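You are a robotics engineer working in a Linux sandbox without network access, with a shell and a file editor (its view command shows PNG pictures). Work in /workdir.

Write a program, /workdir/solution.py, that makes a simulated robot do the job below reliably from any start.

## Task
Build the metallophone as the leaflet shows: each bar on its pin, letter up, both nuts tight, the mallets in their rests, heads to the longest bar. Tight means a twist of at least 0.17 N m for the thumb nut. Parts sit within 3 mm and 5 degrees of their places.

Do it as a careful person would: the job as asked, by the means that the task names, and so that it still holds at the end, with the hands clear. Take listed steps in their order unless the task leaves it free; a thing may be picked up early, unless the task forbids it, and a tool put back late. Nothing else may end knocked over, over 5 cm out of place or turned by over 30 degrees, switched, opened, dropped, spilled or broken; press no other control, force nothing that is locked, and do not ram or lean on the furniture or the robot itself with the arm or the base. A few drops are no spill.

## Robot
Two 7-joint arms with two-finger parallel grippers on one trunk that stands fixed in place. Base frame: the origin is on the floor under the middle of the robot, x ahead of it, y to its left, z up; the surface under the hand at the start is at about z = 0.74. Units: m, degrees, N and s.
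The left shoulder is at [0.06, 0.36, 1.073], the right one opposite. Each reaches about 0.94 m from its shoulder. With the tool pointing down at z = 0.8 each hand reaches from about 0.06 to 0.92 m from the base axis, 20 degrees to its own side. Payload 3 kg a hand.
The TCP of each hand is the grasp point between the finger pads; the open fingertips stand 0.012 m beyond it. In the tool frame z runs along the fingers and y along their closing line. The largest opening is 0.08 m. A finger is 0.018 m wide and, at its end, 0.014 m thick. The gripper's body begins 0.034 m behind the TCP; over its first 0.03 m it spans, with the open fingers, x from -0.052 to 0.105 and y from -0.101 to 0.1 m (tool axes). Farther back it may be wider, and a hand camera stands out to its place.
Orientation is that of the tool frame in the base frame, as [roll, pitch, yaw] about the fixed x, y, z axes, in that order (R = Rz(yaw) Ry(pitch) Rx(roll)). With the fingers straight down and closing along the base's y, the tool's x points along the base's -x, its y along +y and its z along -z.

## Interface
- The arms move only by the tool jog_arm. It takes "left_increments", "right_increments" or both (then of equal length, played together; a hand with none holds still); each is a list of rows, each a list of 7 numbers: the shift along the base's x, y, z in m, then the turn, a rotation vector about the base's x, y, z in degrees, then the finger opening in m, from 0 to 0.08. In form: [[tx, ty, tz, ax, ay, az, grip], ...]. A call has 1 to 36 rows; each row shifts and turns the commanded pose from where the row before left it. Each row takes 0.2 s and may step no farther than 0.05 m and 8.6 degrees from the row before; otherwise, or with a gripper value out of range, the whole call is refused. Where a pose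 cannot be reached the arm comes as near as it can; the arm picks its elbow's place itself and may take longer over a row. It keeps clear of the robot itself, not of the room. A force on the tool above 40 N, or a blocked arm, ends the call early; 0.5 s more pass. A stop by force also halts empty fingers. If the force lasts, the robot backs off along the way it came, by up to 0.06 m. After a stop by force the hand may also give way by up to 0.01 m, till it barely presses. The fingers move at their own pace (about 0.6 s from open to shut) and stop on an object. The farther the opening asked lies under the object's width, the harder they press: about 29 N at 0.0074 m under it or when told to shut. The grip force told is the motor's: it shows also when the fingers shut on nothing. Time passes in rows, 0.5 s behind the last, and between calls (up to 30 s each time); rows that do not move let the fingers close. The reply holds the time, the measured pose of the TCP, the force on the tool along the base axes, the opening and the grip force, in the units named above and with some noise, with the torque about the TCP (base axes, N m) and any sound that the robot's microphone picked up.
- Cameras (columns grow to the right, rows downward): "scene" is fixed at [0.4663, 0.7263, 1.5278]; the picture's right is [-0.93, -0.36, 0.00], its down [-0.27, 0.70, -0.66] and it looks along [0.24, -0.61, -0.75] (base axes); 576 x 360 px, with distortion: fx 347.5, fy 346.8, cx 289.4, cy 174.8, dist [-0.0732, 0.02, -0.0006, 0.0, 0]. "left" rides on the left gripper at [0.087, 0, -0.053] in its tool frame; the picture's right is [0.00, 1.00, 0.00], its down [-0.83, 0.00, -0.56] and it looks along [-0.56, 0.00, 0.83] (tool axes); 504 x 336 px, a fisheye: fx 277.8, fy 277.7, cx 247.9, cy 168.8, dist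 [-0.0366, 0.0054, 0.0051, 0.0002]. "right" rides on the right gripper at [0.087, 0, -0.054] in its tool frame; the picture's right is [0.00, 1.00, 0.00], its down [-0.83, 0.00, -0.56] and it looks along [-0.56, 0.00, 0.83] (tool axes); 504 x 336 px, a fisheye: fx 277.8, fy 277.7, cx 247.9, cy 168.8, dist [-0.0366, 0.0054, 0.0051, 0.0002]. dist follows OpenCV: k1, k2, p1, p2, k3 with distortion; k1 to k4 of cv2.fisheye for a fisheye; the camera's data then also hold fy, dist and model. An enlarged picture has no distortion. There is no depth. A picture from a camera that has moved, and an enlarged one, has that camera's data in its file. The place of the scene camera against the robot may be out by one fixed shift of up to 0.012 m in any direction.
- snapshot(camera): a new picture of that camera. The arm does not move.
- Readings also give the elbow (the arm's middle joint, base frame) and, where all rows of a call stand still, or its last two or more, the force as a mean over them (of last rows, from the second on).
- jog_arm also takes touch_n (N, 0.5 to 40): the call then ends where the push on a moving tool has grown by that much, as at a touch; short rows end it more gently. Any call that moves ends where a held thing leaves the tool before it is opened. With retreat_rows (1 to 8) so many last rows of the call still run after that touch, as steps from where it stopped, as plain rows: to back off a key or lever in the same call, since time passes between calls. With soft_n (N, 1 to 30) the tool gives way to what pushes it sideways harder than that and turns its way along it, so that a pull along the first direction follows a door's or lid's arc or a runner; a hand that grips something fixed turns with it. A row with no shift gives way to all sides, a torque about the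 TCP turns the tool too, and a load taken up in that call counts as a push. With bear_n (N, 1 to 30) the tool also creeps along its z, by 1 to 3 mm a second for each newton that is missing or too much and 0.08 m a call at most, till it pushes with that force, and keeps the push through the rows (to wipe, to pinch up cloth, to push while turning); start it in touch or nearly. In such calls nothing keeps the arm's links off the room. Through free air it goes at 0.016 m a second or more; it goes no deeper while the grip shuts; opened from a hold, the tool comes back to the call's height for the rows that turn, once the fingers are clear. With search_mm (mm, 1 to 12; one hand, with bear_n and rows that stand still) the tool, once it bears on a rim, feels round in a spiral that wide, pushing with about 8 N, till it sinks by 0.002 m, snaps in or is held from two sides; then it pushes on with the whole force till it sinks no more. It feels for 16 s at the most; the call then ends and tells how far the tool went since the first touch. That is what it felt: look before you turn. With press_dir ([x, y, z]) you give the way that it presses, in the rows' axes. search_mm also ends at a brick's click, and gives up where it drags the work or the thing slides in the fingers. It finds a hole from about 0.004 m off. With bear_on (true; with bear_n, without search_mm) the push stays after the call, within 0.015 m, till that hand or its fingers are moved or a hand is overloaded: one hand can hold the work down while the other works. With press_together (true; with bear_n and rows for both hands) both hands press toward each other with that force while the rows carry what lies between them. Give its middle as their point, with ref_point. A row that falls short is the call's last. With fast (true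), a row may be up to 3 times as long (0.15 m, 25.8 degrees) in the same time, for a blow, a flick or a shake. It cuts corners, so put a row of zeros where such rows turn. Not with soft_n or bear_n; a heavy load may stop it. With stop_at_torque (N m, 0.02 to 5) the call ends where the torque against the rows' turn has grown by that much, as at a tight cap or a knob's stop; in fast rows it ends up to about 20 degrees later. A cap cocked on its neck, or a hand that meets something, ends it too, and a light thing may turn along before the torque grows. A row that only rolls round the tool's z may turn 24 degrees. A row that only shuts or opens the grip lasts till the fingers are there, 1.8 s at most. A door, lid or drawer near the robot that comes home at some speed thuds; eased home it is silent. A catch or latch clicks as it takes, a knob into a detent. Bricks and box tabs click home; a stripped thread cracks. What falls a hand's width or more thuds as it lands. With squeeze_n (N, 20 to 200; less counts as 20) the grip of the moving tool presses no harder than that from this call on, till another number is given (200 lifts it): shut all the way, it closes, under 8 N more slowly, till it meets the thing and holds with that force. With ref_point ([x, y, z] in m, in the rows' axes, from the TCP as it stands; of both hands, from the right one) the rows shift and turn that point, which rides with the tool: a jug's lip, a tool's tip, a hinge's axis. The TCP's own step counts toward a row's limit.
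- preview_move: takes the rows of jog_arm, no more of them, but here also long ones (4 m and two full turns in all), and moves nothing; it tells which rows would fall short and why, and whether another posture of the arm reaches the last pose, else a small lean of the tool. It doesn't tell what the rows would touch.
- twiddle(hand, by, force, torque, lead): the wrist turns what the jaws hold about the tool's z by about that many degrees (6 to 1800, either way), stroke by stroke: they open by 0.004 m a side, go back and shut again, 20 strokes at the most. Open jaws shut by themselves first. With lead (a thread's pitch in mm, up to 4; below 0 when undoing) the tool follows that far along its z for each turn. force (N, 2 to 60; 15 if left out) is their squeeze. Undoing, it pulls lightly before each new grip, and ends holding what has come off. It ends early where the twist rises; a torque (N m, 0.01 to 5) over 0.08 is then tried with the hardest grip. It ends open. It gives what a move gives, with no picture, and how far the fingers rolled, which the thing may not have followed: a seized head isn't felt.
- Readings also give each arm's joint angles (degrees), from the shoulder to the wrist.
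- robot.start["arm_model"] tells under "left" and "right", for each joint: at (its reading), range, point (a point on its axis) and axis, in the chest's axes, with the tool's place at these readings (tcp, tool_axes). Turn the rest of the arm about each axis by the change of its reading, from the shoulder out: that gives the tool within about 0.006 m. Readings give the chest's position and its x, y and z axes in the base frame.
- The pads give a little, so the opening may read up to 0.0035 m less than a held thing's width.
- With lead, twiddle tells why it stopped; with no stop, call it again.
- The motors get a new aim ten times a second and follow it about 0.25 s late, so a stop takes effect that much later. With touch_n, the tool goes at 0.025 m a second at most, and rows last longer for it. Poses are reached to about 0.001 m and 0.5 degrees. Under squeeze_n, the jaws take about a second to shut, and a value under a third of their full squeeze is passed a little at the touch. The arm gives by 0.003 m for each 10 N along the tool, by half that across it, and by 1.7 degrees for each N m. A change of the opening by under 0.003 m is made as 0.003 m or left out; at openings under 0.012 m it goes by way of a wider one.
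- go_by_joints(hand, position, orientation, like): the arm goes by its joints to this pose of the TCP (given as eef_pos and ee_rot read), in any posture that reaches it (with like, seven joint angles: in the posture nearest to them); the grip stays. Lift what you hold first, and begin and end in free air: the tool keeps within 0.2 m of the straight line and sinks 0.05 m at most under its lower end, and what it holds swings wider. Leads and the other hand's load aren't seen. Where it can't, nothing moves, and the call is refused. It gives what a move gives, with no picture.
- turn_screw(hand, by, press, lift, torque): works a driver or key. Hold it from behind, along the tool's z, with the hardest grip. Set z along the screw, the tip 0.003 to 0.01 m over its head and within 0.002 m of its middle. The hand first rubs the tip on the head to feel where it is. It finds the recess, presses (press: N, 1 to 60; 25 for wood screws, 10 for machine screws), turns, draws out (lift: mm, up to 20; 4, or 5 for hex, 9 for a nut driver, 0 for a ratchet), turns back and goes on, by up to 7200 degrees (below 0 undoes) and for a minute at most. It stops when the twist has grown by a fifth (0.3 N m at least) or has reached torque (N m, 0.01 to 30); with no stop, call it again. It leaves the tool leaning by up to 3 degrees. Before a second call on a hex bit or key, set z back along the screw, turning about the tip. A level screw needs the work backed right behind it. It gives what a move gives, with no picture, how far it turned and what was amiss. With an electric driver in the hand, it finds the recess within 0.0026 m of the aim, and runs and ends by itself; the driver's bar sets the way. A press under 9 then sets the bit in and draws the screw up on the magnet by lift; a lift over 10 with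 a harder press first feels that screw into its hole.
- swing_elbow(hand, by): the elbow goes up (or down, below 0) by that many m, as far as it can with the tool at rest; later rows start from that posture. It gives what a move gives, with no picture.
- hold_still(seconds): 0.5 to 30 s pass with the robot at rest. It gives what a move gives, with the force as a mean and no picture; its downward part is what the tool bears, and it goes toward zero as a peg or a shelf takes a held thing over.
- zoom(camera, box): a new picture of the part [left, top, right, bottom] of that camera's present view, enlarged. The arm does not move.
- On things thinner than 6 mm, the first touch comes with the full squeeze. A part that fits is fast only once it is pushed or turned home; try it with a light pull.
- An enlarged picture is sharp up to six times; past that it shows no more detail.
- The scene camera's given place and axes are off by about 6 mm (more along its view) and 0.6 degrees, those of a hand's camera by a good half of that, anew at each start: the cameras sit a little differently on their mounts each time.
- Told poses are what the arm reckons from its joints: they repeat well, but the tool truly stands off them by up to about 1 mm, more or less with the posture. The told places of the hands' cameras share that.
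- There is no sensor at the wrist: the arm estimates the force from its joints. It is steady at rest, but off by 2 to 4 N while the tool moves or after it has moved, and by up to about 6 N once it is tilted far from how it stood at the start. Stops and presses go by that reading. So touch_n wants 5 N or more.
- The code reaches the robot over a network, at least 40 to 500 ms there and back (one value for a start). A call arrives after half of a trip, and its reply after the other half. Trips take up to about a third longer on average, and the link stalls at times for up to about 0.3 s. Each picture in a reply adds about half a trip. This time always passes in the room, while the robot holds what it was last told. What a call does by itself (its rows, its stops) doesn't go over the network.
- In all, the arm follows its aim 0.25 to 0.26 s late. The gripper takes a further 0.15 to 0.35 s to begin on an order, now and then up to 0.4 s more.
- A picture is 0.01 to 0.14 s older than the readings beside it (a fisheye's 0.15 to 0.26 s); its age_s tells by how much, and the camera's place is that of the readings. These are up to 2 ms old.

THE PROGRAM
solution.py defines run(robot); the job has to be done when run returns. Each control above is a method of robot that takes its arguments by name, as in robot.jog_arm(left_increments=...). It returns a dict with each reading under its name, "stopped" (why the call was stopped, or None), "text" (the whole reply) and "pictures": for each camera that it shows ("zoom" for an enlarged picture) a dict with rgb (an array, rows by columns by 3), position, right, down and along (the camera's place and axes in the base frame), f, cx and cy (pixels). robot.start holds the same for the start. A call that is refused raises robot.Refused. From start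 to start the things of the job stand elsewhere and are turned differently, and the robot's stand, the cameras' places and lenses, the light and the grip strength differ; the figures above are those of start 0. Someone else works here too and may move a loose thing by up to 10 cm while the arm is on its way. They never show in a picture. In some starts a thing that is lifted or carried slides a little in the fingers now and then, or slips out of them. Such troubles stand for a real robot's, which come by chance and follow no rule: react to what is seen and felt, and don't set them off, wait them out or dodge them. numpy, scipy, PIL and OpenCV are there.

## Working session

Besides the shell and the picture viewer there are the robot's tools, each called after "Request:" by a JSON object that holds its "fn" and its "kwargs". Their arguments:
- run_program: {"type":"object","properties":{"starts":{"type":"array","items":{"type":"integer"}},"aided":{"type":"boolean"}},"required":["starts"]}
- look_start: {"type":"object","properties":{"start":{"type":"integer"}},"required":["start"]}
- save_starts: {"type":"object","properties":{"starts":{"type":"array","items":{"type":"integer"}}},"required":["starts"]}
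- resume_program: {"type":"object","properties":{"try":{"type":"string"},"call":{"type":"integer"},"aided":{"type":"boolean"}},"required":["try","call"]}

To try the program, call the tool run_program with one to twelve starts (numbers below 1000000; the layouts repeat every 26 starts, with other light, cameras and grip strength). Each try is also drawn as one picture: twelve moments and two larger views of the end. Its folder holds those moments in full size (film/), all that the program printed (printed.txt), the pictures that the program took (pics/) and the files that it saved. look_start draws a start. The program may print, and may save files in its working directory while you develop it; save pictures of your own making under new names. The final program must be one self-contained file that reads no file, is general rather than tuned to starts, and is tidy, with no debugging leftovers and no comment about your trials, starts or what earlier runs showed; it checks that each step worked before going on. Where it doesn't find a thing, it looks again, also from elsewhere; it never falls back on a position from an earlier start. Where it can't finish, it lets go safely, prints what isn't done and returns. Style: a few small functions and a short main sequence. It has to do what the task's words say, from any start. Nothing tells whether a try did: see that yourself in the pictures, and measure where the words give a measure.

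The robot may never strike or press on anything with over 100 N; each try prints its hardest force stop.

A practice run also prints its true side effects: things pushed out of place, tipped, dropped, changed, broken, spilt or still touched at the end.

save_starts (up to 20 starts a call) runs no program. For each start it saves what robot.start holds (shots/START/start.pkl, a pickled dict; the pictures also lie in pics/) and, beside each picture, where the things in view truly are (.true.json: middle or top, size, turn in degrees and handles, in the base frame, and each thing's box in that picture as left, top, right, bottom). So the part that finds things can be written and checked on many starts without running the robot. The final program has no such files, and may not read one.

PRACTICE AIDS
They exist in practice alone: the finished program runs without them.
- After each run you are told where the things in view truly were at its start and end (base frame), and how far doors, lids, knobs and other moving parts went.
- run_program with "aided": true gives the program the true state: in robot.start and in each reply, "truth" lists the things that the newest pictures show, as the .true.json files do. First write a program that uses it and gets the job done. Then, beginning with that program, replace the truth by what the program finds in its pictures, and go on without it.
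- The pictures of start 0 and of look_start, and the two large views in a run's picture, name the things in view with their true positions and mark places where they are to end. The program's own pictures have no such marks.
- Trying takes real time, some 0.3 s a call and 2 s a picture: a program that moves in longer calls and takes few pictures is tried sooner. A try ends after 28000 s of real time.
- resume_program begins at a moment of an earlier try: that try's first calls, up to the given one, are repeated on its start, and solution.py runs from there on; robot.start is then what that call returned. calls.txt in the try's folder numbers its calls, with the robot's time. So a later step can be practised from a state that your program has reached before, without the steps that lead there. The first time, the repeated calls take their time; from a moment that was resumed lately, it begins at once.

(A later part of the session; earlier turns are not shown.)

```bash
cd /workdir; cut -c1-260 $(ls -d runs/*_start19 | tail -1)/log.txt | grep -v recognise | head -90
```

```text
34 t60 calibrate left (2.06 0.2 -2.81 0.15 0.1 0.11) [0.93 0.78 0.9 0.76 0.93 0.79 0.96 0.77] [672.2 384.1 753.6|-1.2 -0.2 -0.21] [672.1 326.6 753.9|1.2 0.1 -0.23] [856.9 325.9 753.1|1.2 0.3 -0.47] [857.0 383.3 752.9|-1.1 0.3 -0.21]
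55 t91 calibrate right (-1.19 -2.5 -4.5 -0.46 -0.27 -0.07) [0.75 0.96 0.89 0.92 0.83 0.9 0.97 0.91] [660.5 -234.7 753.4|-1.0 0.3 0.54] [659.8 -176.4 753.4|-0.5 0.6 0.73] [845.9 -233.3 752.6|-1.2 0.0 0.48] [844.4 -175.1 753.0|-0.5 0.6 0.44]
55 t91 choose frame 1 left [0.0 1.3 34.0|0.0 0.0 -174.80] [680.0 74.2 740.0|0.0 0.0 -90.00]
61 t135   fit#1 frame 0.61 [735.7 77.3 738.9|0.0 0.0 -84.24] d (0.65 0.3 0.2 0 -0 -0.12)
64 t137   fit#2 frame 0.7 [735.4 77.5 739.2|0.0 0.0 -84.15] d (-0.16 -0.22 0.35 0 0 0.08)
67 t142 gripped 0.0141 [0.2 1.9 -34.2|-0.1 0.1 174.64] (-0 -0.6 0.2 -0.1 0.1 0.2) (0.7 0.7 1.5)
75 t153   fit#3 frame 0.68 [680.9 74.3 739.9|0.0 0.0 -90.07] d (-0.11 0.92 -0.07 0 0 -0.07)
75 t153 choose pin rail 5 left [0.0 0.0 13.5|0.0 0.0 180.00] [752.9 74.2 773.9|0.0 0.0 -90.07]
80 t159   fit#4 pin rail 0.93 [765.3 437.0 753.5|0.1 0.4 -0.33] d (1.04 -0.74 -0.93 0.55 -0.19 -0.15)
83 t161   fit#5 pin rail 0.84 [765.4 437.0 753.3|0.2 0.1 -0.26] d (0.14 0.05 -0.17 0.03 -0.33 0.07)
86 t166 gripped 0.0175 [0.2 -0.0 -13.3|0.3 0.3 179.84] (-0.1 0 -0.2 0.1 0.2 0.2) (3.5 -0.3 0.3)
92 t174   fit#6 pin rail 0.88 [752.7 72.8 841.7|0.3 -0.7 -89.87] d (1.09 -0.33 -3.77 0 -0.55 -0)
92 t174 held [-0.9 0.3 -17.0|0.3 -0.3 179.83]
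92 t174   fit#7 frame 0.7 [681.2 74.6 739.8|0.0 0.0 -89.95] d (-0.28 0.28 -0.17 0 0 0.12)
92 t174 align 2.05 (1.91 -0.46 67.92 0.28 -0.7 0.08)
95 t175   fit#8 pin rail 0.9 [753.4 73.4 833.1|-0.1 -0.6 -89.81] d (0.68 -0.48 -0.42 -0.14 -0.43 0.06)
95 t175 held [-1.6 0.7 -17.4|0.1 -0.7 179.88]
95 t175   fit#9 frame 0.75 [680.7 74.3 739.7|0.0 0.0 -89.94] d (0.33 -0.47 -0.09 0 0 0)
95 t175 align 1.39 (0.92 0.67 59.38 -0.07 -0.63 0.13)
99 t178   fit#10 pin rail 0.89 [753.4 74.0 833.3|-0.1 -0.2 -89.91] d (0.04 0.35 -0.18 -0.19 -0.23 0.1)
99 t178 held [-1.6 0.4 -17.6|-0.1 -1.0 179.99]
99 t178   fit#11 frame 0.73 [681.1 74.5 739.6|0.0 0.0 -89.94] d (-0.18 0.36 -0.08 0 0 0)
99 t178 align 0.66 (0.52 0.32 59.66 -0.06 -0.16 0.02)
100 t181 STOP jog_arm stopped in row 12 (left hand): the force on the tool changed by as much as was asked; the commanded pose now lies on the row's line, as far along as the tool got
100 t181 lowered (0.61 -0.78 41.25 0.06 0.46 0.12) (0 -1 0.9)
102 t181   fit#12 pin rail 0.9 [753.5 73.8 815.9|-0.1 -1.1 -89.83] d (0.53 -0.3 0.06 -0.08 -0.66 -0.02)
102 t181 held [-2.2 0.7 -17.6|-0.1 -1.6 179.97]
107 t186   fit#13 pin rail 0.25 [753.1 68.3 764.0|-0.5 -1.9 -89.93] d (5.99 0.21 -9.96 -0.48 -1.85 0.13)
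107 t186   fit#14 pin rail 0.41 [753.0 76.2 809.5|-1.8 1.0 -89.99] d (-1.92 0.11 35.53 -1.78 1 0.09)
```

```bash
cd /workdir && ls && wc -l src/*.py && cat mk.sh && cat src/a_geom.py src/b_model.py src/c_parts.py
```

```text
cal0.py
cal1.py
cal2.py
col0.py
dev.py
dims.py
dims2.py
lib0.py
mk.sh
mont.py
pics
probe.py
runs
shots
solution.py
src
start0
t_choose.py
t_find.py
t_plan.py
t_search.py
tmp
truth.py
vis0.py
   72 src/a_geom.py
   98 src/b_model.py
  119 src/c_parts.py
  205 src/d_view.py
  107 src/e_arm.py
  166 src/f_find.py
  221 src/g_job.py
   40 src/z_dev.py
 1028 total
cd /workdir; cat src/[a-z]_*.py > solution.py; python3 -m pyflakes solution.py 2>/dev/null; python3 -c "import ast;ast.parse(open('solution.py').read())"
"""Builds the metallophone as its leaflet shows, with the two hand cameras as the only sensors of place.

Every part is an edge model that is fitted to pictures. A part's own axes are: x along it (toward
a bar's hole or a mallet's head), z up, origin in the middle of its underside. Poses are 4 x 4
matrices in the base frame, in metres; the drawings of the parts are in millimetres.
"""
import cv2
import numpy as np
from scipy.spatial.transform import Rotation

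MM = 1e-3
TABLE = 0.74
UP = np.array([0.0, 0.0, 1.0])


# ---------------------------------------------------------------- poses

def pose(at=(0, 0, 0), yaw=0.0, pitch=0.0, roll=0.0):
    T = np.eye(4)
    T[:3, :3] = Rotation.from_euler("xyz", [roll, pitch, yaw], degrees=True).as_matrix()
    T[:3, 3] = at
    return T


def pose_mm(x=0.0, y=0.0, z=0.0, **turn):
    return pose(np.array([x, y, z]) * MM, **turn)


def twist(step):
    """The pose of a shift and a rotation vector (m, rad)."""
    T = pose(step[:3])
    T[:3, :3] = Rotation.from_rotvec(step[3:]).as_matrix()
    return T


def gap(A, B):
    """The shift and rotation vector that lead from A to B, in A's axes."""
    D = inv(A) @ B
    return np.r_[D[:3, 3], Rotation.from_matrix(D[:3, :3]).as_rotvec()]


def inv(T):
    return np.linalg.inv(T)


def apply(T, points):
    return np.asarray(points) @ T[:3, :3].T + T[:3, 3]


def raised(T, dz):
    return pose((0, 0, dz)) @ T


def yaw_of(T):
    return np.degrees(np.arctan2(T[1, 0], T[0, 0]))


def tilt_of(T):
    return np.degrees(np.arccos(np.clip(T[2, 2], -1, 1)))


def wrap(angle):
    return (angle + 180) % 360 - 180


def unit(v):
    return v / (np.linalg.norm(v, axis=-1, keepdims=True) + 1e-12)


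def spread(mm, degrees):
    """Standard deviations of a pose: three shifts, three turns."""
    return np.r_[np.broadcast_to(mm, 3) * MM, np.radians(np.broadcast_to(degrees, 3))]


# ---------------------------------------------------------------- drawings of the parts

class Model:
    """A part as points along its edges, boxes that make up its bulk, and patches of its paint.

    An edge row holds: place, tangent, radius (of a round body's outline), the normals of the face
    that the edge bounds and of the face beyond it. `paint` tells the colour inside each edge.
    """

    def __init__(self):
        self.rows, self.paint, self.boxes, self.patches = np.zeros((0, 13)), np.zeros(0, object), [], []

    def add(self, paint, place, tangent, radius=0.0, face=(0, 0, 0), beyond=(0, 0, 0)):
        place = np.atleast_2d(place) * MM
        columns = [np.broadcast_to(v, (len(place), n)) for v, n in
                   ((unit(np.asarray(tangent, float)), 3), (radius * MM, 1), (face, 3), (beyond, 3))]
        self.rows = np.vstack([self.rows, np.hstack([place] + columns)])
        self.paint = np.r_[self.paint, [paint] * len(place)]

    def line(self, paint, a, b, step, **more):
        a, b = np.asarray(a, float), np.asarray(b, float)
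        n = max(4, round(np.linalg.norm(b - a) / step))
        self.add(paint, a + np.outer((np.arange(n) + 0.5) / n, b - a), b - a, **more)

    def solid(self, middle, size, yaw=0.0):
        self.boxes.append((pose_mm(*middle, yaw=yaw), np.array(size) * MM / 2))

    def box(self, paint, middle, size, yaw=0.0, step=4.0, flat=False):
        """A box; with `flat`, only the rim of its top."""
        self.solid(middle, size, yaw)
        axes = pose(yaw=yaw)[:3, :3].T
        sides = [(s * axes[i], size[i] / 2, i) for i in range(3) for s in (1, -1)]
        for face, depth, i in sides[4:5] if flat else sides:
            for beyond, width, j in sides:
                if i != j:
                    centre = middle + face * depth + beyond * width
                    half = np.cross(face, beyond) * size[3 - i - j] / 2
                    self.line(paint, centre - half, centre + half, step, face=face, beyond=-face if flat else beyond)

    def circle(self, paint, middle, radius, count=16, rim=None):
        """A level circle: a hole, or the "top" or "foot" rim of a cylinder."""
        turn = (np.arange(count) + 0.5) * 2 * np.pi / count
        out = np.c_[np.cos(turn), np.sin(turn), 0 * turn]
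        face, beyond = {None: (UP, -UP), "top": (UP, out), "foot": (out, -UP)}[rim]
        self.add(paint, middle + radius * out, np.cross(UP, out), face=face, beyond=beyond)

    def rod(self, paint, a, b, radius, step):
        self.line(paint, a, b, step, radius=radius)
        self.line(paint, b, a, step, radius=radius)

    def post(self, paint, x, y, foot, shoulder, tip, radius):
        """An upright cylinder with a tapered tip."""
        self.rod(paint, (x, y, foot), (x, y, shoulder), radius, 2.0)
        self.circle(paint, (x, y, foot), radius, 12, "foot")
        self.solid((x, y, (foot + tip) / 2), (1.4 * radius, 1.4 * radius, tip - foot))

    def ball(self, paint, middle, radius, count=32):
        turn = np.arange(count) * 2 * np.pi / count
        self.add(paint, np.tile(middle, (count, 1)), np.c_[np.cos(turn), np.sin(turn), 0 * turn], radius)
        self.solid(middle, [1.4 * radius] * 3)

    def patch(self, paint, middle, size, weight=1.0, yaw=0.0, margin=4.0):
        """A level patch to search for: for each of its four sides, spots just inside and just outside."""
        inner, outer = np.maximum(np.array(size) / 2 - margin, 1.5), np.array(size) / 2 + margin
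        long, short = np.linspace(-1, 1, 3 + int(size[0] ** 0.5 / 2)) * inner[0], np.array([-1, 0, 1]) * inner[1]
        sides = ([[[(x, s * edge[1], 0) for x in long] for edge in (inner, outer)] for s in (-1, 1)]
                 + [[[(s * edge[0], y, 0) for y in short] for edge in (inner, outer)] for s in (-1, 1)])
        T = pose_mm(*middle, yaw=yaw)
        self.patches.append((paint, T[2, 3], weight, [apply(T, np.array(side) * MM) for side in sides]))

    def solids(self, T):
        return [(T @ box, half) for box, half in self.boxes]

    def edges(self, T, eye, hiders=()):
        """The edge points that show from `eye`: place, outward direction, paint, and whether on the outline."""
        R = T[:3, :3].T
        place, tangent = apply(T, self.rows[:, :3]), self.rows[:, 3:6] @ R
        sight = unit(place - eye)
        out = unit(np.cross(sight, tangent))
        place = place + out * self.rows[:, 6:7]
        shows = np.sum(self.rows[:, 7:10] @ R * sight, 1) <= 0
        outline = np.sum(self.rows[:, 10:13] @ R * sight, 1) >= 0
        shows[shows] = ~hidden(place[shows], eye, self.solids(T), -0.3 * MM)
        shows[shows] = ~hidden(place[shows], eye, hiders, 0.0)
        return place[shows], out[shows], self.paint[shows], outline[shows]


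def hidden(points, eye, boxes, margin):
    """Whether the line from `eye` to each point runs through one of the boxes."""
    hit = np.zeros(len(points), bool)
    for T, half in boxes:
        start, ray = (eye - T[:3, 3]) @ T[:3, :3], (points - eye) @ T[:3, :3] + 1e-12
        a, b = (-half - margin - start) / ray, (half + margin - start) / ray
        enter, leave = np.minimum(a, b).max(1), np.maximum(a, b).min(1)
        hit |= (enter < leave) & (enter < 1) & (leave > 0)
    return hit


BARS = dict(red=150.0, orange=141.4, yellow=134.2, green=130.0, teal=122.6, blue=116.0, purple=109.0, white=106.0)
HOLE = 0.276                    # a bar's hole lies this share of its length from its middle
PITCH, STUD_X, STUD_Y = 38.0, 170.0, 72.0
WALL_Y, WALL_SLOPE = 1.3, 0.091  # the frame's slanting front wall
WALL_YAW = np.degrees(np.arctan(WALL_SLOPE))


def draw_frame():
    """x runs from the longest bar's end to the shortest's, y toward the studs."""
    m = Model()
    m.box("wood", (0, 0, 5), (370, 220, 10), step=8)
    m.box("wood", (0, STUD_Y, 22), (370, 22, 24), step=8)
    m.box("wood", (0, WALL_Y, 27.5), (370, 14, 35), WALL_YAW, step=12, flat=True)
    m.box("felt", (0, WALL_Y, 46.5), (321.3, 10, 3), WALL_YAW, flat=True)
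    for x in np.arange(-4, 5) * PITCH:
        m.post("black", x, WALL_Y + WALL_SLOPE * x, 48, 56, 60, 3.9)
    for end in (-1, 1):
        m.solid((end * 179, 35 + end * 8, 25), (12, 70 - end * 16, 30))
        m.solid((end * STUD_X, STUD_Y, 61.5), (4.2, 4.2, 55))
        m.rod("steel", (end * STUD_X, STUD_Y, 50), (end * STUD_X, STUD_Y, 87), 3.0, 2.0)
    for x in (-85, 50):
        m.box("wood", (x, -80, 17), (10, 60, 14))
        for y, width in ((-104.7, 10.5), (-80, 21), (-55.3, 10.5)):
            m.solid((x, y, 28), (10, width, 8))
    m.patch("wood", (0, 0, 15), (370, 220), 0.5, margin=14)
    m.patch("felt", (0, WALL_Y, 48), (321, 10), 0.5, WALL_YAW)
    return m


def draw_rail():
    m = Model()
    m.box("wood", (0, 0, 5.4), (312, 18, 10.8))
    m.box("felt", (0, 0, 12.4), (312, 12, 3.2), flat=True)
    for end in (-1, 1):
        m.box("wood", (end * STUD_X, 0, 16.5), (28, 18, 33))
        m.circle("black", (end * STUD_X, 0, 33), 3.75)
        m.patch("wood", (end * STUD_X, 0, 28), (28, 18), 0.2)
    for x in (np.arange(8) - 3.5) * PITCH:
        m.post("black", x, 0, 14, 26, 29.5, 2.0)
    m.patch("felt", (0, 0, 14), (312, 12), 0.6)
    return m


def draw_strip():
    m = Model()
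    m.box("walnut", (0, 0, 5), (368, 18, 10))
    for end in (-1, 1):
        m.circle("black", (end * STUD_X, 0, 10), 3.75)
    m.patch("walnut", (0, 0, 10), (368, 18))
    return m


def draw_bar(colour):
    m, length = Model(), BARS[colour]
    m.box(colour, (0, 0, 3), (length, 25, 6), step=3)
    m.circle("hole", (HOLE * length, 0, 6), 3.13)
    m.patch(colour, (0, 0, 6), (length, 25), margin=3.5)
    return m


def draw_nut():
    m = Model()
    m.circle("brass", (0, 0, 13), 12.3, 36, "top")
    m.circle("brass", (0, 0, 0), 12.3, 36, "foot")
    m.circle("hole", (0, 0, 13), 3.2)
    m.solid((0, 0, 6.5), (17, 17, 13))
    m.patch("brass", (0, 0, 10), (20, 20), margin=5)
    return m


def draw_mallet():
    """The origin lies on the shaft's axis."""
    m = Model()
    m.rod("birch", (-115, 0, 0), (92, 0, 0), 4.0, 4.0)
    m.line("birch", (-115, 2, 3.7), (-115, -2, 3.7), 1.0)
    m.solid((-11.5, 0, 0), (207, 5.6, 5.6))
    m.ball("red", (104, 0, 0), 11.0)
    m.patch("red", (104, 0, 0), (19, 19), 0.6, margin=5)
    m.patch("birch", (-11, 0, 0), (208, 8), 0.4)
    return m


def draw_stud():
    m = Model()
    m.rod("steel", (0, 0, 1), (0, 0, 9.5), 3.05, 1.0)
    m.circle("steel", (0, 0, 12), 2.0, 16, "top")
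    return m


class Part:
    """A part: how it is held, where it belongs on the frame, and where it was last seen.

    Lengths are in mm. The fingertips go down to `tips` at one of the places `holds` along it. It is
    lined up `hover` over its seat and let go `drop` over it. `rest` is a place on the frame that both
    hands reach, `sights` are places along it that want a close look, `turns` leave it looking the same.
    """

    def __init__(self, name, model, width, tips, holds, seat=None, rest=None, hover=0, drop=0, sights=(), turns=(0,)):
        self.name, self.model, self.width, self.tips, self.holds = name, model, width * MM, tips, holds
        self.seat, self.rest, self.hover, self.drop, self.sights, self.turns = seat, rest, hover * MM, drop * MM, sights, turns
        self.kind, self.pose, self.seated = name.split()[-1], None, False


def list_parts():
    """In the leaflet's order."""
    on_rests, ends = pose_mm(0, -80, 32), (-STUD_X, STUD_X)
    parts = [Part("pin rail", draw_rail(), 18, 1.5, (0, -38, 38, -76, 76), pose_mm(0, STUD_Y, 34), on_rests, 60, 1, turns=(0, 180))]
    for i, (colour, length) in enumerate(BARS.items()):
        seat = pose_mm((i - 3.5) * PITCH, STUD_Y - HOLE * length, 48, yaw=90)
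        parts.append(Part(colour + " bar", draw_bar(colour), 25, 0.3, (0, -12, 12, -25, 25), seat, pose_mm(125, -78, 10, yaw=90), 20, 6.7))
    parts.append(Part("keeper strip", draw_strip(), 18, 0.7, (0, -30, 30, -60, 60), pose_mm(0, STUD_Y, 67), on_rests, 27, 1, ends, (0, 180)))
    for x in ends:
        parts.append(Part("thumb nut", draw_nut(), 24.5, 3, (0,), pose_mm(x, STUD_Y, 77), pose_mm(120, -65, 10), 22, 9, turns=range(0, 360, 30)))
    for y in (-65, -95):
        seat = pose_mm(0, y, 28, yaw=180)
        parts.append(Part("mallet", draw_mallet(), 8, -6, (-10, -25, 10, 30, 55), seat, seat, 14, 0.7, (104,)))
    return parts
```

```bash
cd /workdir && cat src/d_view.py src/e_arm.py
```

```text
# ---------------------------------------------------------------- pictures

# log(R/G), log(B/G) and log brightness
PAINTS = dict(red=(1.02, -0.12, 4.15), orange=(0.6, -0.74, 4.45), yellow=(0.19, -1.12, 4.55), green=(-0.59, -0.65, 4.3),
              teal=(-0.83, -0.05, 4.45), blue=(-0.3, 0.52, 4.3), purple=(0.47, 0.65, 4.5), white=(0.05, -0.08, 5.0),
              wood=(0.4, -0.53, 4.4), felt=(0.82, -0.04, 4.0), walnut=(0.19, -0.12, 3.8), birch=(0.13, -0.26, 4.8),
              brass=(0.27, -1.08, 4.25), black=(0.05, 0.0, 3.2), grey=(0.0, 0.01, 4.1))


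class Camera:
    """What is learnt about a camera: how it sits on its mount against the place that is told, and its colour cast."""

    def __init__(self):
        self.mount, self.cast = np.eye(4), np.zeros(3)

    def balance(self, views):
        """Shifts the cast till the table, the frame and the trays in the views have their known colours."""
        tints = np.vstack([view.tints[:220:4, 100:400:4].reshape(-1, 3) for view in views])
        for _ in range(12):
            weights = {paint: likeness(tints - self.cast, paint) ** 3 for paint in ("birch", "wood", "grey")}
            self.cast = np.mean([w @ (tints - PAINTS[paint]) / w.sum() for paint, w in weights.items()], 0)


def likeness(tints, paint):
    """How much each tint looks like the paint (0 to 1); hue counts most, as gloss pales a colour."""
    u, v, _ = PAINTS[paint]
    du, dv, light = np.moveaxis(tints - PAINTS[paint], -1, 0)
    depth = np.hypot(u, v)
    paler = (du * u + dv * v) / depth / max(0.085, 0.35 * depth)
    hue = (du * v - dv * u) / depth / max(0.085, 0.17 * depth)
    return (1 / (1 + paler ** 2 + hue ** 2 + (light / 0.6) ** 2)).astype(np.float32)


def told_pose(picture):
    T = pose(picture["position"])
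    T[:3, :3] = Rotation.from_matrix(np.array([picture["right"], picture["down"], picture["along"]]).T).as_matrix()
    return T


def project(lens, T, points):
    q = (points - T[:3, 3]) @ T[:3, :3]
    if lens.get("model") == "fisheye":
        side = np.hypot(q[..., 0], q[..., 1]) + 1e-12
        angle = np.arctan2(side, q[..., 2])
        scale = angle * np.polyval([*lens["dist"][::-1], 1], angle ** 2) / side
    else:
        scale = 1 / np.maximum(q[..., 2], 1e-6)
    return q[..., :2] * scale[..., None] * (lens["f"], lens.get("fy", lens["f"])) + (lens["cx"], lens["cy"])


class View:
    """One picture, with the boxes of the hand that stand in it."""

    def __init__(self, picture, camera, hand=()):
        self.lens, self.camera, self.hand, self.told = picture, camera, list(hand), told_pose(picture)
        self.rgb = cv2.GaussianBlur(picture["rgb"].astype(np.float32), (0, 0), 0.7)
        r, g, b = np.moveaxis(np.log(cv2.GaussianBlur(self.rgb, (0, 0), 0.8) + 4), 2, 0)
        self.tints, self.likenesses = np.dstack([r - g, b - g, (r + g + b) / 3]), {}

    @property
    def pose(self):
        return self.told @ self.camera.mount

    @property
    def eye(self):
        return self.pose[:3, 3]

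    def pixels(self, points):
        return project(self.lens, self.pose, points)

    def shows(self, points, border=3):
        uv = self.pixels(points)
        return np.all((uv > border) & (uv < np.array(self.rgb.shape[1::-1]) - 1 - border), -1)

    def read(self, image, points):
        """The image's values at a two-dimensional array of points."""
        uv = self.pixels(points).astype(np.float32)
        return cv2.remap(image, uv[..., 0], uv[..., 1], cv2.INTER_LINEAR, borderMode=cv2.BORDER_REPLICATE)

    def likeness(self, paint):
        if paint not in self.likenesses:
            self.likenesses[paint] = likeness(self.tints - self.camera.cast, paint)
        return self.likenesses[paint]


def find_edges(view, model, T, reach, hiders=()):
    """Looks across each of the model's edges for the nearest strong step in colour; from afar, for its paint's end.

    Gives the edge points, their outward directions, how far out the step lies, how clear it is
    (0 to 1) and the size of a pixel there.
    """
    place, out, paint, outline = model.edges(T, view.eye, view.hand + list(hiders))
    by_paint = reach > 2 * MM
    keep = view.shows(place, 6) & (outline & np.isin(paint, list(PAINTS)) if by_paint else True)
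    place, out, paint = place[keep], out[keep], paint[keep]
    if not len(place):
        return place, out, np.zeros(0), np.zeros(0), np.zeros(0)
    pixel = 1e-5 / np.linalg.norm(view.pixels(place + 1e-5 * out) - view.pixels(place), axis=1)
    span = np.maximum(reach, 1.5 * pixel)
    count = int(np.clip(np.median(span / pixel) * 2, 4, 24))
    ticks = np.arange(-count - 1, count + 2) / count
    across = place[:, None] + (ticks * span[:, None])[..., None] * out[:, None]
    lever = (np.maximum(pixel * (1 + by_paint), span / count)[:, None] * out)[:, None]
    along = (np.cross(out, unit(place - view.eye)) * 1.5 * pixel[:, None])[:, None]

    def fall(image, rows=slice(None)):
        return sum(view.read(image, (across + k * along - lever)[rows])
                   - view.read(image, (across + k * along + lever)[rows]) for k in (-1, 0, 1)) / 3

    if by_paint:
        strength = np.zeros(across.shape[:2])
        for name in set(paint):
            strength[paint == name] = 70 * np.maximum(fall(view.likeness(name), paint == name), 0)
    else:
        strength = np.linalg.norm(fall(view.rgb), axis=2)
    before, here, after = strength[:, :-2], strength[:, 1:-1], strength[:, 2:]
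    merit = np.where((here >= before) & (here >= after), here / (here + 25) * np.exp(-ticks[1:-1] ** 2), 0)
    best = np.arange(len(place)), merit.argmax(1)
    bend = np.minimum(before[best] - 2 * here[best] + after[best], -1e-6)
    offset = (ticks[1:-1][best[1]] + np.clip((before[best] - after[best]) / bend / 2, -1, 1) / count) * span
    clear = np.where(merit[best] > 0, here[best] ** 2 / (here[best] ** 2 + 10 ** 2), 0)
    return place, out, offset, clear, pixel


def leverage(T, place, out):
    """How far each edge point moves outward for a small shift or turn of T in its own axes."""
    return np.hstack([out @ T[:3, :3], np.cross(place - T[:3, 3], out) @ T[:3, :3]])


def fit(items, views, reach, hiders=(), camera=None):
    """Fits the poses of items (model, guess, spread) to the views, and with them the mount of `camera`.

    The guesses may be out by `reach` (mm).
    """
    guesses = [guess for _, guess, _ in items] + ([camera.mount] if camera else [])
    firmness = np.concatenate([s for _, _, s in items] + ([spread(5, 0.5)] if camera else [])) ** -2
    poses = guesses
    for reach in [reach * MM] + [r * MM for r in (9, 6, 4, 3, 2, 1.4, 0.9, 0.6) if r <= reach]:
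        rows, offsets, weights, scatter = [], [], [], []
        for view in views:
            for i, (model, _, _) in enumerate(items):
                place, out, offset, clear, pixel = find_edges(view, model, poses[i], reach, hiders)
                row = np.zeros((len(place), len(firmness)))
                row[:, 6 * i:6 * i + 6] = leverage(poses[i], place, out)
                if camera:
                    row[:, -6:] = -leverage(view.pose, place, out)
                rows.append(row)
                offsets.append(offset)
                weights.append(clear / (0.2 * MM + reach / 3 + pixel) ** 2)
                scatter.append(np.maximum(reach / 4, pixel / 2))
        rows, offsets, weights, scatter = map(np.concatenate, (rows, offsets, weights, scatter))
        back = np.concatenate([gap(T, guess) for T, guess in zip(poses, guesses)])
        step = np.zeros(len(firmness))
        for slack in (4, 2, 1, 1, 1):
            weighted = rows.T * weights / (1 + ((offsets - rows @ step) / scatter / slack) ** 2) ** 2
            step = np.linalg.solve(weighted @ rows + np.diag(firmness), weighted @ offsets + firmness * back)
        poses = [T @ twist(s) for T, s in zip(poses, step.reshape(-1, 6))]
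        if camera:
            camera.mount = poses[-1]
    return poses[:len(items)]


def support(model, T, views, hiders=()):
    """The share of the model's visible edges that the views bear out; its ends count as much as its sides."""
    found = [find_edges(view, model, T, 1.5 * MM, hiders)[1:] for view in views]
    out, offset, clear, pixel = map(np.concatenate, zip(*found))
    borne = (np.abs(offset) < 0.25 * MM + 0.6 * pixel) * np.minimum(2 * clear, 1)
    ends = np.abs(out @ T[:3, 0]) > np.abs(out @ T[:3, 1])
    overall = borne.sum() / max(len(borne), 15)
    return (overall + min((borne[group].sum() + 3 * overall) / (group.sum() + 3) for group in (ends, ~ends))) / 2


def plan(views, paint, cells):
    """How much each of a grid of points looks like the paint, mostly as seen from above it."""
    total, weight = 0.0, 1e-4
    for view in views:
        clear = view.shows(cells) & ~hidden(cells.reshape(-1, 3), view.eye, view.hand, 0.0).reshape(cells.shape[:2])
        steep = clear * unit(view.eye - cells)[..., 2] ** 8
        total, weight = total + steep * view.read(view.likeness(paint), cells), weight + steep
    return (total / weight).astype(np.float32)


def search(model, views, low, high, z, yaws, count, cell=2.5 * MM):
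    """The level poses at height z, between the corners low and high, where the model's paint shows best."""
    pad = int(np.linalg.norm(model.rows[:, :2], axis=1).max() / cell) + 12
    nx, ny = ((np.array(high) - low) / cell).astype(int)
    grid = np.dstack([*np.mgrid[-pad:nx + pad, -pad:ny + pad] * cell, np.zeros((nx + 2 * pad, ny + 2 * pad))])
    scores = np.zeros((len(yaws), nx, ny), np.float32)
    for paint, level, weight, sides in model.patches:
        layer = plan(views, paint, grid + (*low, z + level))
        for score, yaw in zip(scores, yaws):
            contrast = []
            for side in sides:
                steps = np.round(apply(pose(yaw=yaw), side)[..., :2] / cell).astype(int) + pad
                inside, outside = (sum(layer[i:i + nx, j:j + ny] for i, j in spots) / len(spots) for spots in steps)
                contrast.append(inside - outside)
            score += weight * (0.6 * np.minimum(*contrast[:2]) + 0.25 * np.minimum(*contrast[2:]) + 0.15 * sum(contrast) / 4)
    best, turn, found = scores.max(0), scores.argmax(0), []
    for _ in range(count):
        i, j = np.unravel_index(best.argmax(), best.shape)
        found.append((best[i, j], pose((low[0] + i * cell, low[1] + j * cell, z), yaws[turn[i, j]])))
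        best[max(i - 12, 0):i + 13, max(j - 12, 0):j + 13] = -1
    return found


# ---------------------------------------------------------------- the arms

FLIP = pose(roll=180)   # from the tool's axes to the hand's: x toward the camera, z away from the fingertips
WIDE = 0.08
TRAVEL = TABLE + 0.13   # the height of the TCP on its way


def hand_boxes(T, opening):
    """Fingers, body and camera of a hand at T."""
    m = Model()
    for side in (-1, 1):
        m.solid((0, side * (opening / MM / 2 + 7), -2), (18, 14, 20))
        m.solid((0, side * (opening / MM / 2 + 14), 21), (22, 26, 26))
    m.solid((0, 0, 66), (66, 204, 64))
    m.solid((-35, 0, 72), (34, 40, 56))
    m.solid((85, 0, 66), (56, 60, 64))
    return m.solids(T)


class Arm:
    def __init__(self, robot, side):
        self.robot, self.side, self.sign = robot, side, 1 if side == "left" else -1
        self.shoulder = np.array([0.06, 0.36 * self.sign, robot.start["chest position"][2]])
        self.home = pose((0.45, 0.5 * self.sign, 1.02), 180)
        self.note(robot.start)
        self.aim, self.opening, self.camera = self.at, WIDE, Camera()
        self.lens = robot.start["pictures"][side]
        self.lens_place = inv(self.at) @ told_pose(self.lens)

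    def note(self, reply):
        roll, pitch, yaw = reply[self.side + "_ee_rot"]
        self.at = pose(reply[self.side + "_eef_pos"], yaw, pitch, roll) @ FLIP
        self.width, self.force = reply[self.side + "_width"], np.array(reply[self.side + "_contact_force"])
        return reply

    def heading(self, T):
        """The hand's yaw, counted so that the wrist's joint never passes its stop; and how far that joint is turned."""
        out = T[:3, 3] - self.shoulder
        middle = np.degrees(np.arctan2(out[1], out[0])) + 180 - 45 * self.sign
        turn = wrap(np.degrees(np.arctan2(-T[0, 1], T[1, 1])) - middle)
        return middle + turn, abs(turn)

    def reaches(self, T):
        flange = T[:3, 3] + 0.207 * T[:3, 2] - self.shoulder
        up = flange @ T[:3, 2]
        out = np.linalg.norm(flange - up * T[:3, 2]) - 0.088
        return 0.25 < np.hypot(out, up) < 0.708 and self.heading(T)[1] < 156

    def jog(self, poses, **options):
        """Runs through the poses, a row for each; tells whether nothing stopped the hand."""
        for first in range(0, len(poses), 36):
            rows = []
            for T in poses[first:first + 36]:
                turn = Rotation.from_matrix(T[:3, :3] @ self.aim[:3, :3].T).as_rotvec(degrees=True)
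                rows.append([*map(float, T[:3, 3] - self.aim[:3, 3]), *map(float, turn), float(self.opening)])
                self.aim = T
            if self.note(self.robot.jog_arm(**{self.side + "_increments": rows}, **options))["stopped"]:
                self.aim = self.at
                return False
        return True

    def move(self, goal, step=0.035, **options):
        """Straight to the goal, easing in and out, in steps of at most `step`."""
        ends = (self.aim, goal)
        yaws = [self.heading(T)[0] for T in ends]
        leans = [gap(pose(T[:3, 3], yaw), T)[3:] for T, yaw in zip(ends, yaws)]
        way, turn = goal[:3, 3] - self.aim[:3, 3], yaws[1] - yaws[0]
        angle = abs(turn) + np.degrees(np.linalg.norm(leans[1] - leans[0]))
        count = int(1.3 * max(np.linalg.norm(way) / step, angle / 8)) + 1
        even = np.arange(1, count + 1) / count
        poses = [pose(self.aim[:3, 3] + s * way, yaws[0] + s * turn) @ twist(np.r_[0, 0, 0, leans[0] + s * (leans[1] - leans[0])])
                 for s in even - 0.3 * np.sin(2 * np.pi * even) / (2 * np.pi)]
        return self.jog(poses + [goal], **options)

    def feel(self, goal, step=0.003):
        """Slowly to the goal; stops at a touch."""
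        return self.move(goal, step, touch_n=8)

    def travel(self, goal, height=TRAVEL):
        """Up, across and down to the goal."""
        if np.linalg.norm(gap(self.aim, goal) / spread(25, 8)) > 1:
            for T in (self.aim, goal):
                if T[2, 3] < height - 0.005 and not self.move(raised(T, height - T[2, 3])):
                    return False
        return self.move(goal)

    def park(self):
        if not np.allclose(self.aim, self.home):
            self.travel(self.home)

    def grip(self, opening):
        self.opening = float(np.clip(opening, 0, WIDE))
        self.jog([self.aim])

    def look(self, point=None, size=0.0, wide=True):
        """A whole picture, and an enlarged one that is about `size` across at the point."""
        hand = hand_boxes(self.at, self.width)[:5]
        pictures = [self.robot.snapshot(camera=self.side)["pictures"][self.side]] if wide else []
        if point is not None:
            T = self.at @ self.lens_place
            half = np.clip(self.lens["f"] * size / 2 / np.linalg.norm(point - T[:3, 3]), 42, 150)
            middle = np.clip(project(self.lens, T, point), half, np.array(self.lens["rgb"].shape[1::-1]) - half)
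            box = [int(v) for v in (*(middle - half), *(middle + half))]
            pictures.append(self.robot.zoom(camera=self.side, box=box)["pictures"]["zoom"])
        return [View(picture, self.camera, hand) for picture in pictures]
```

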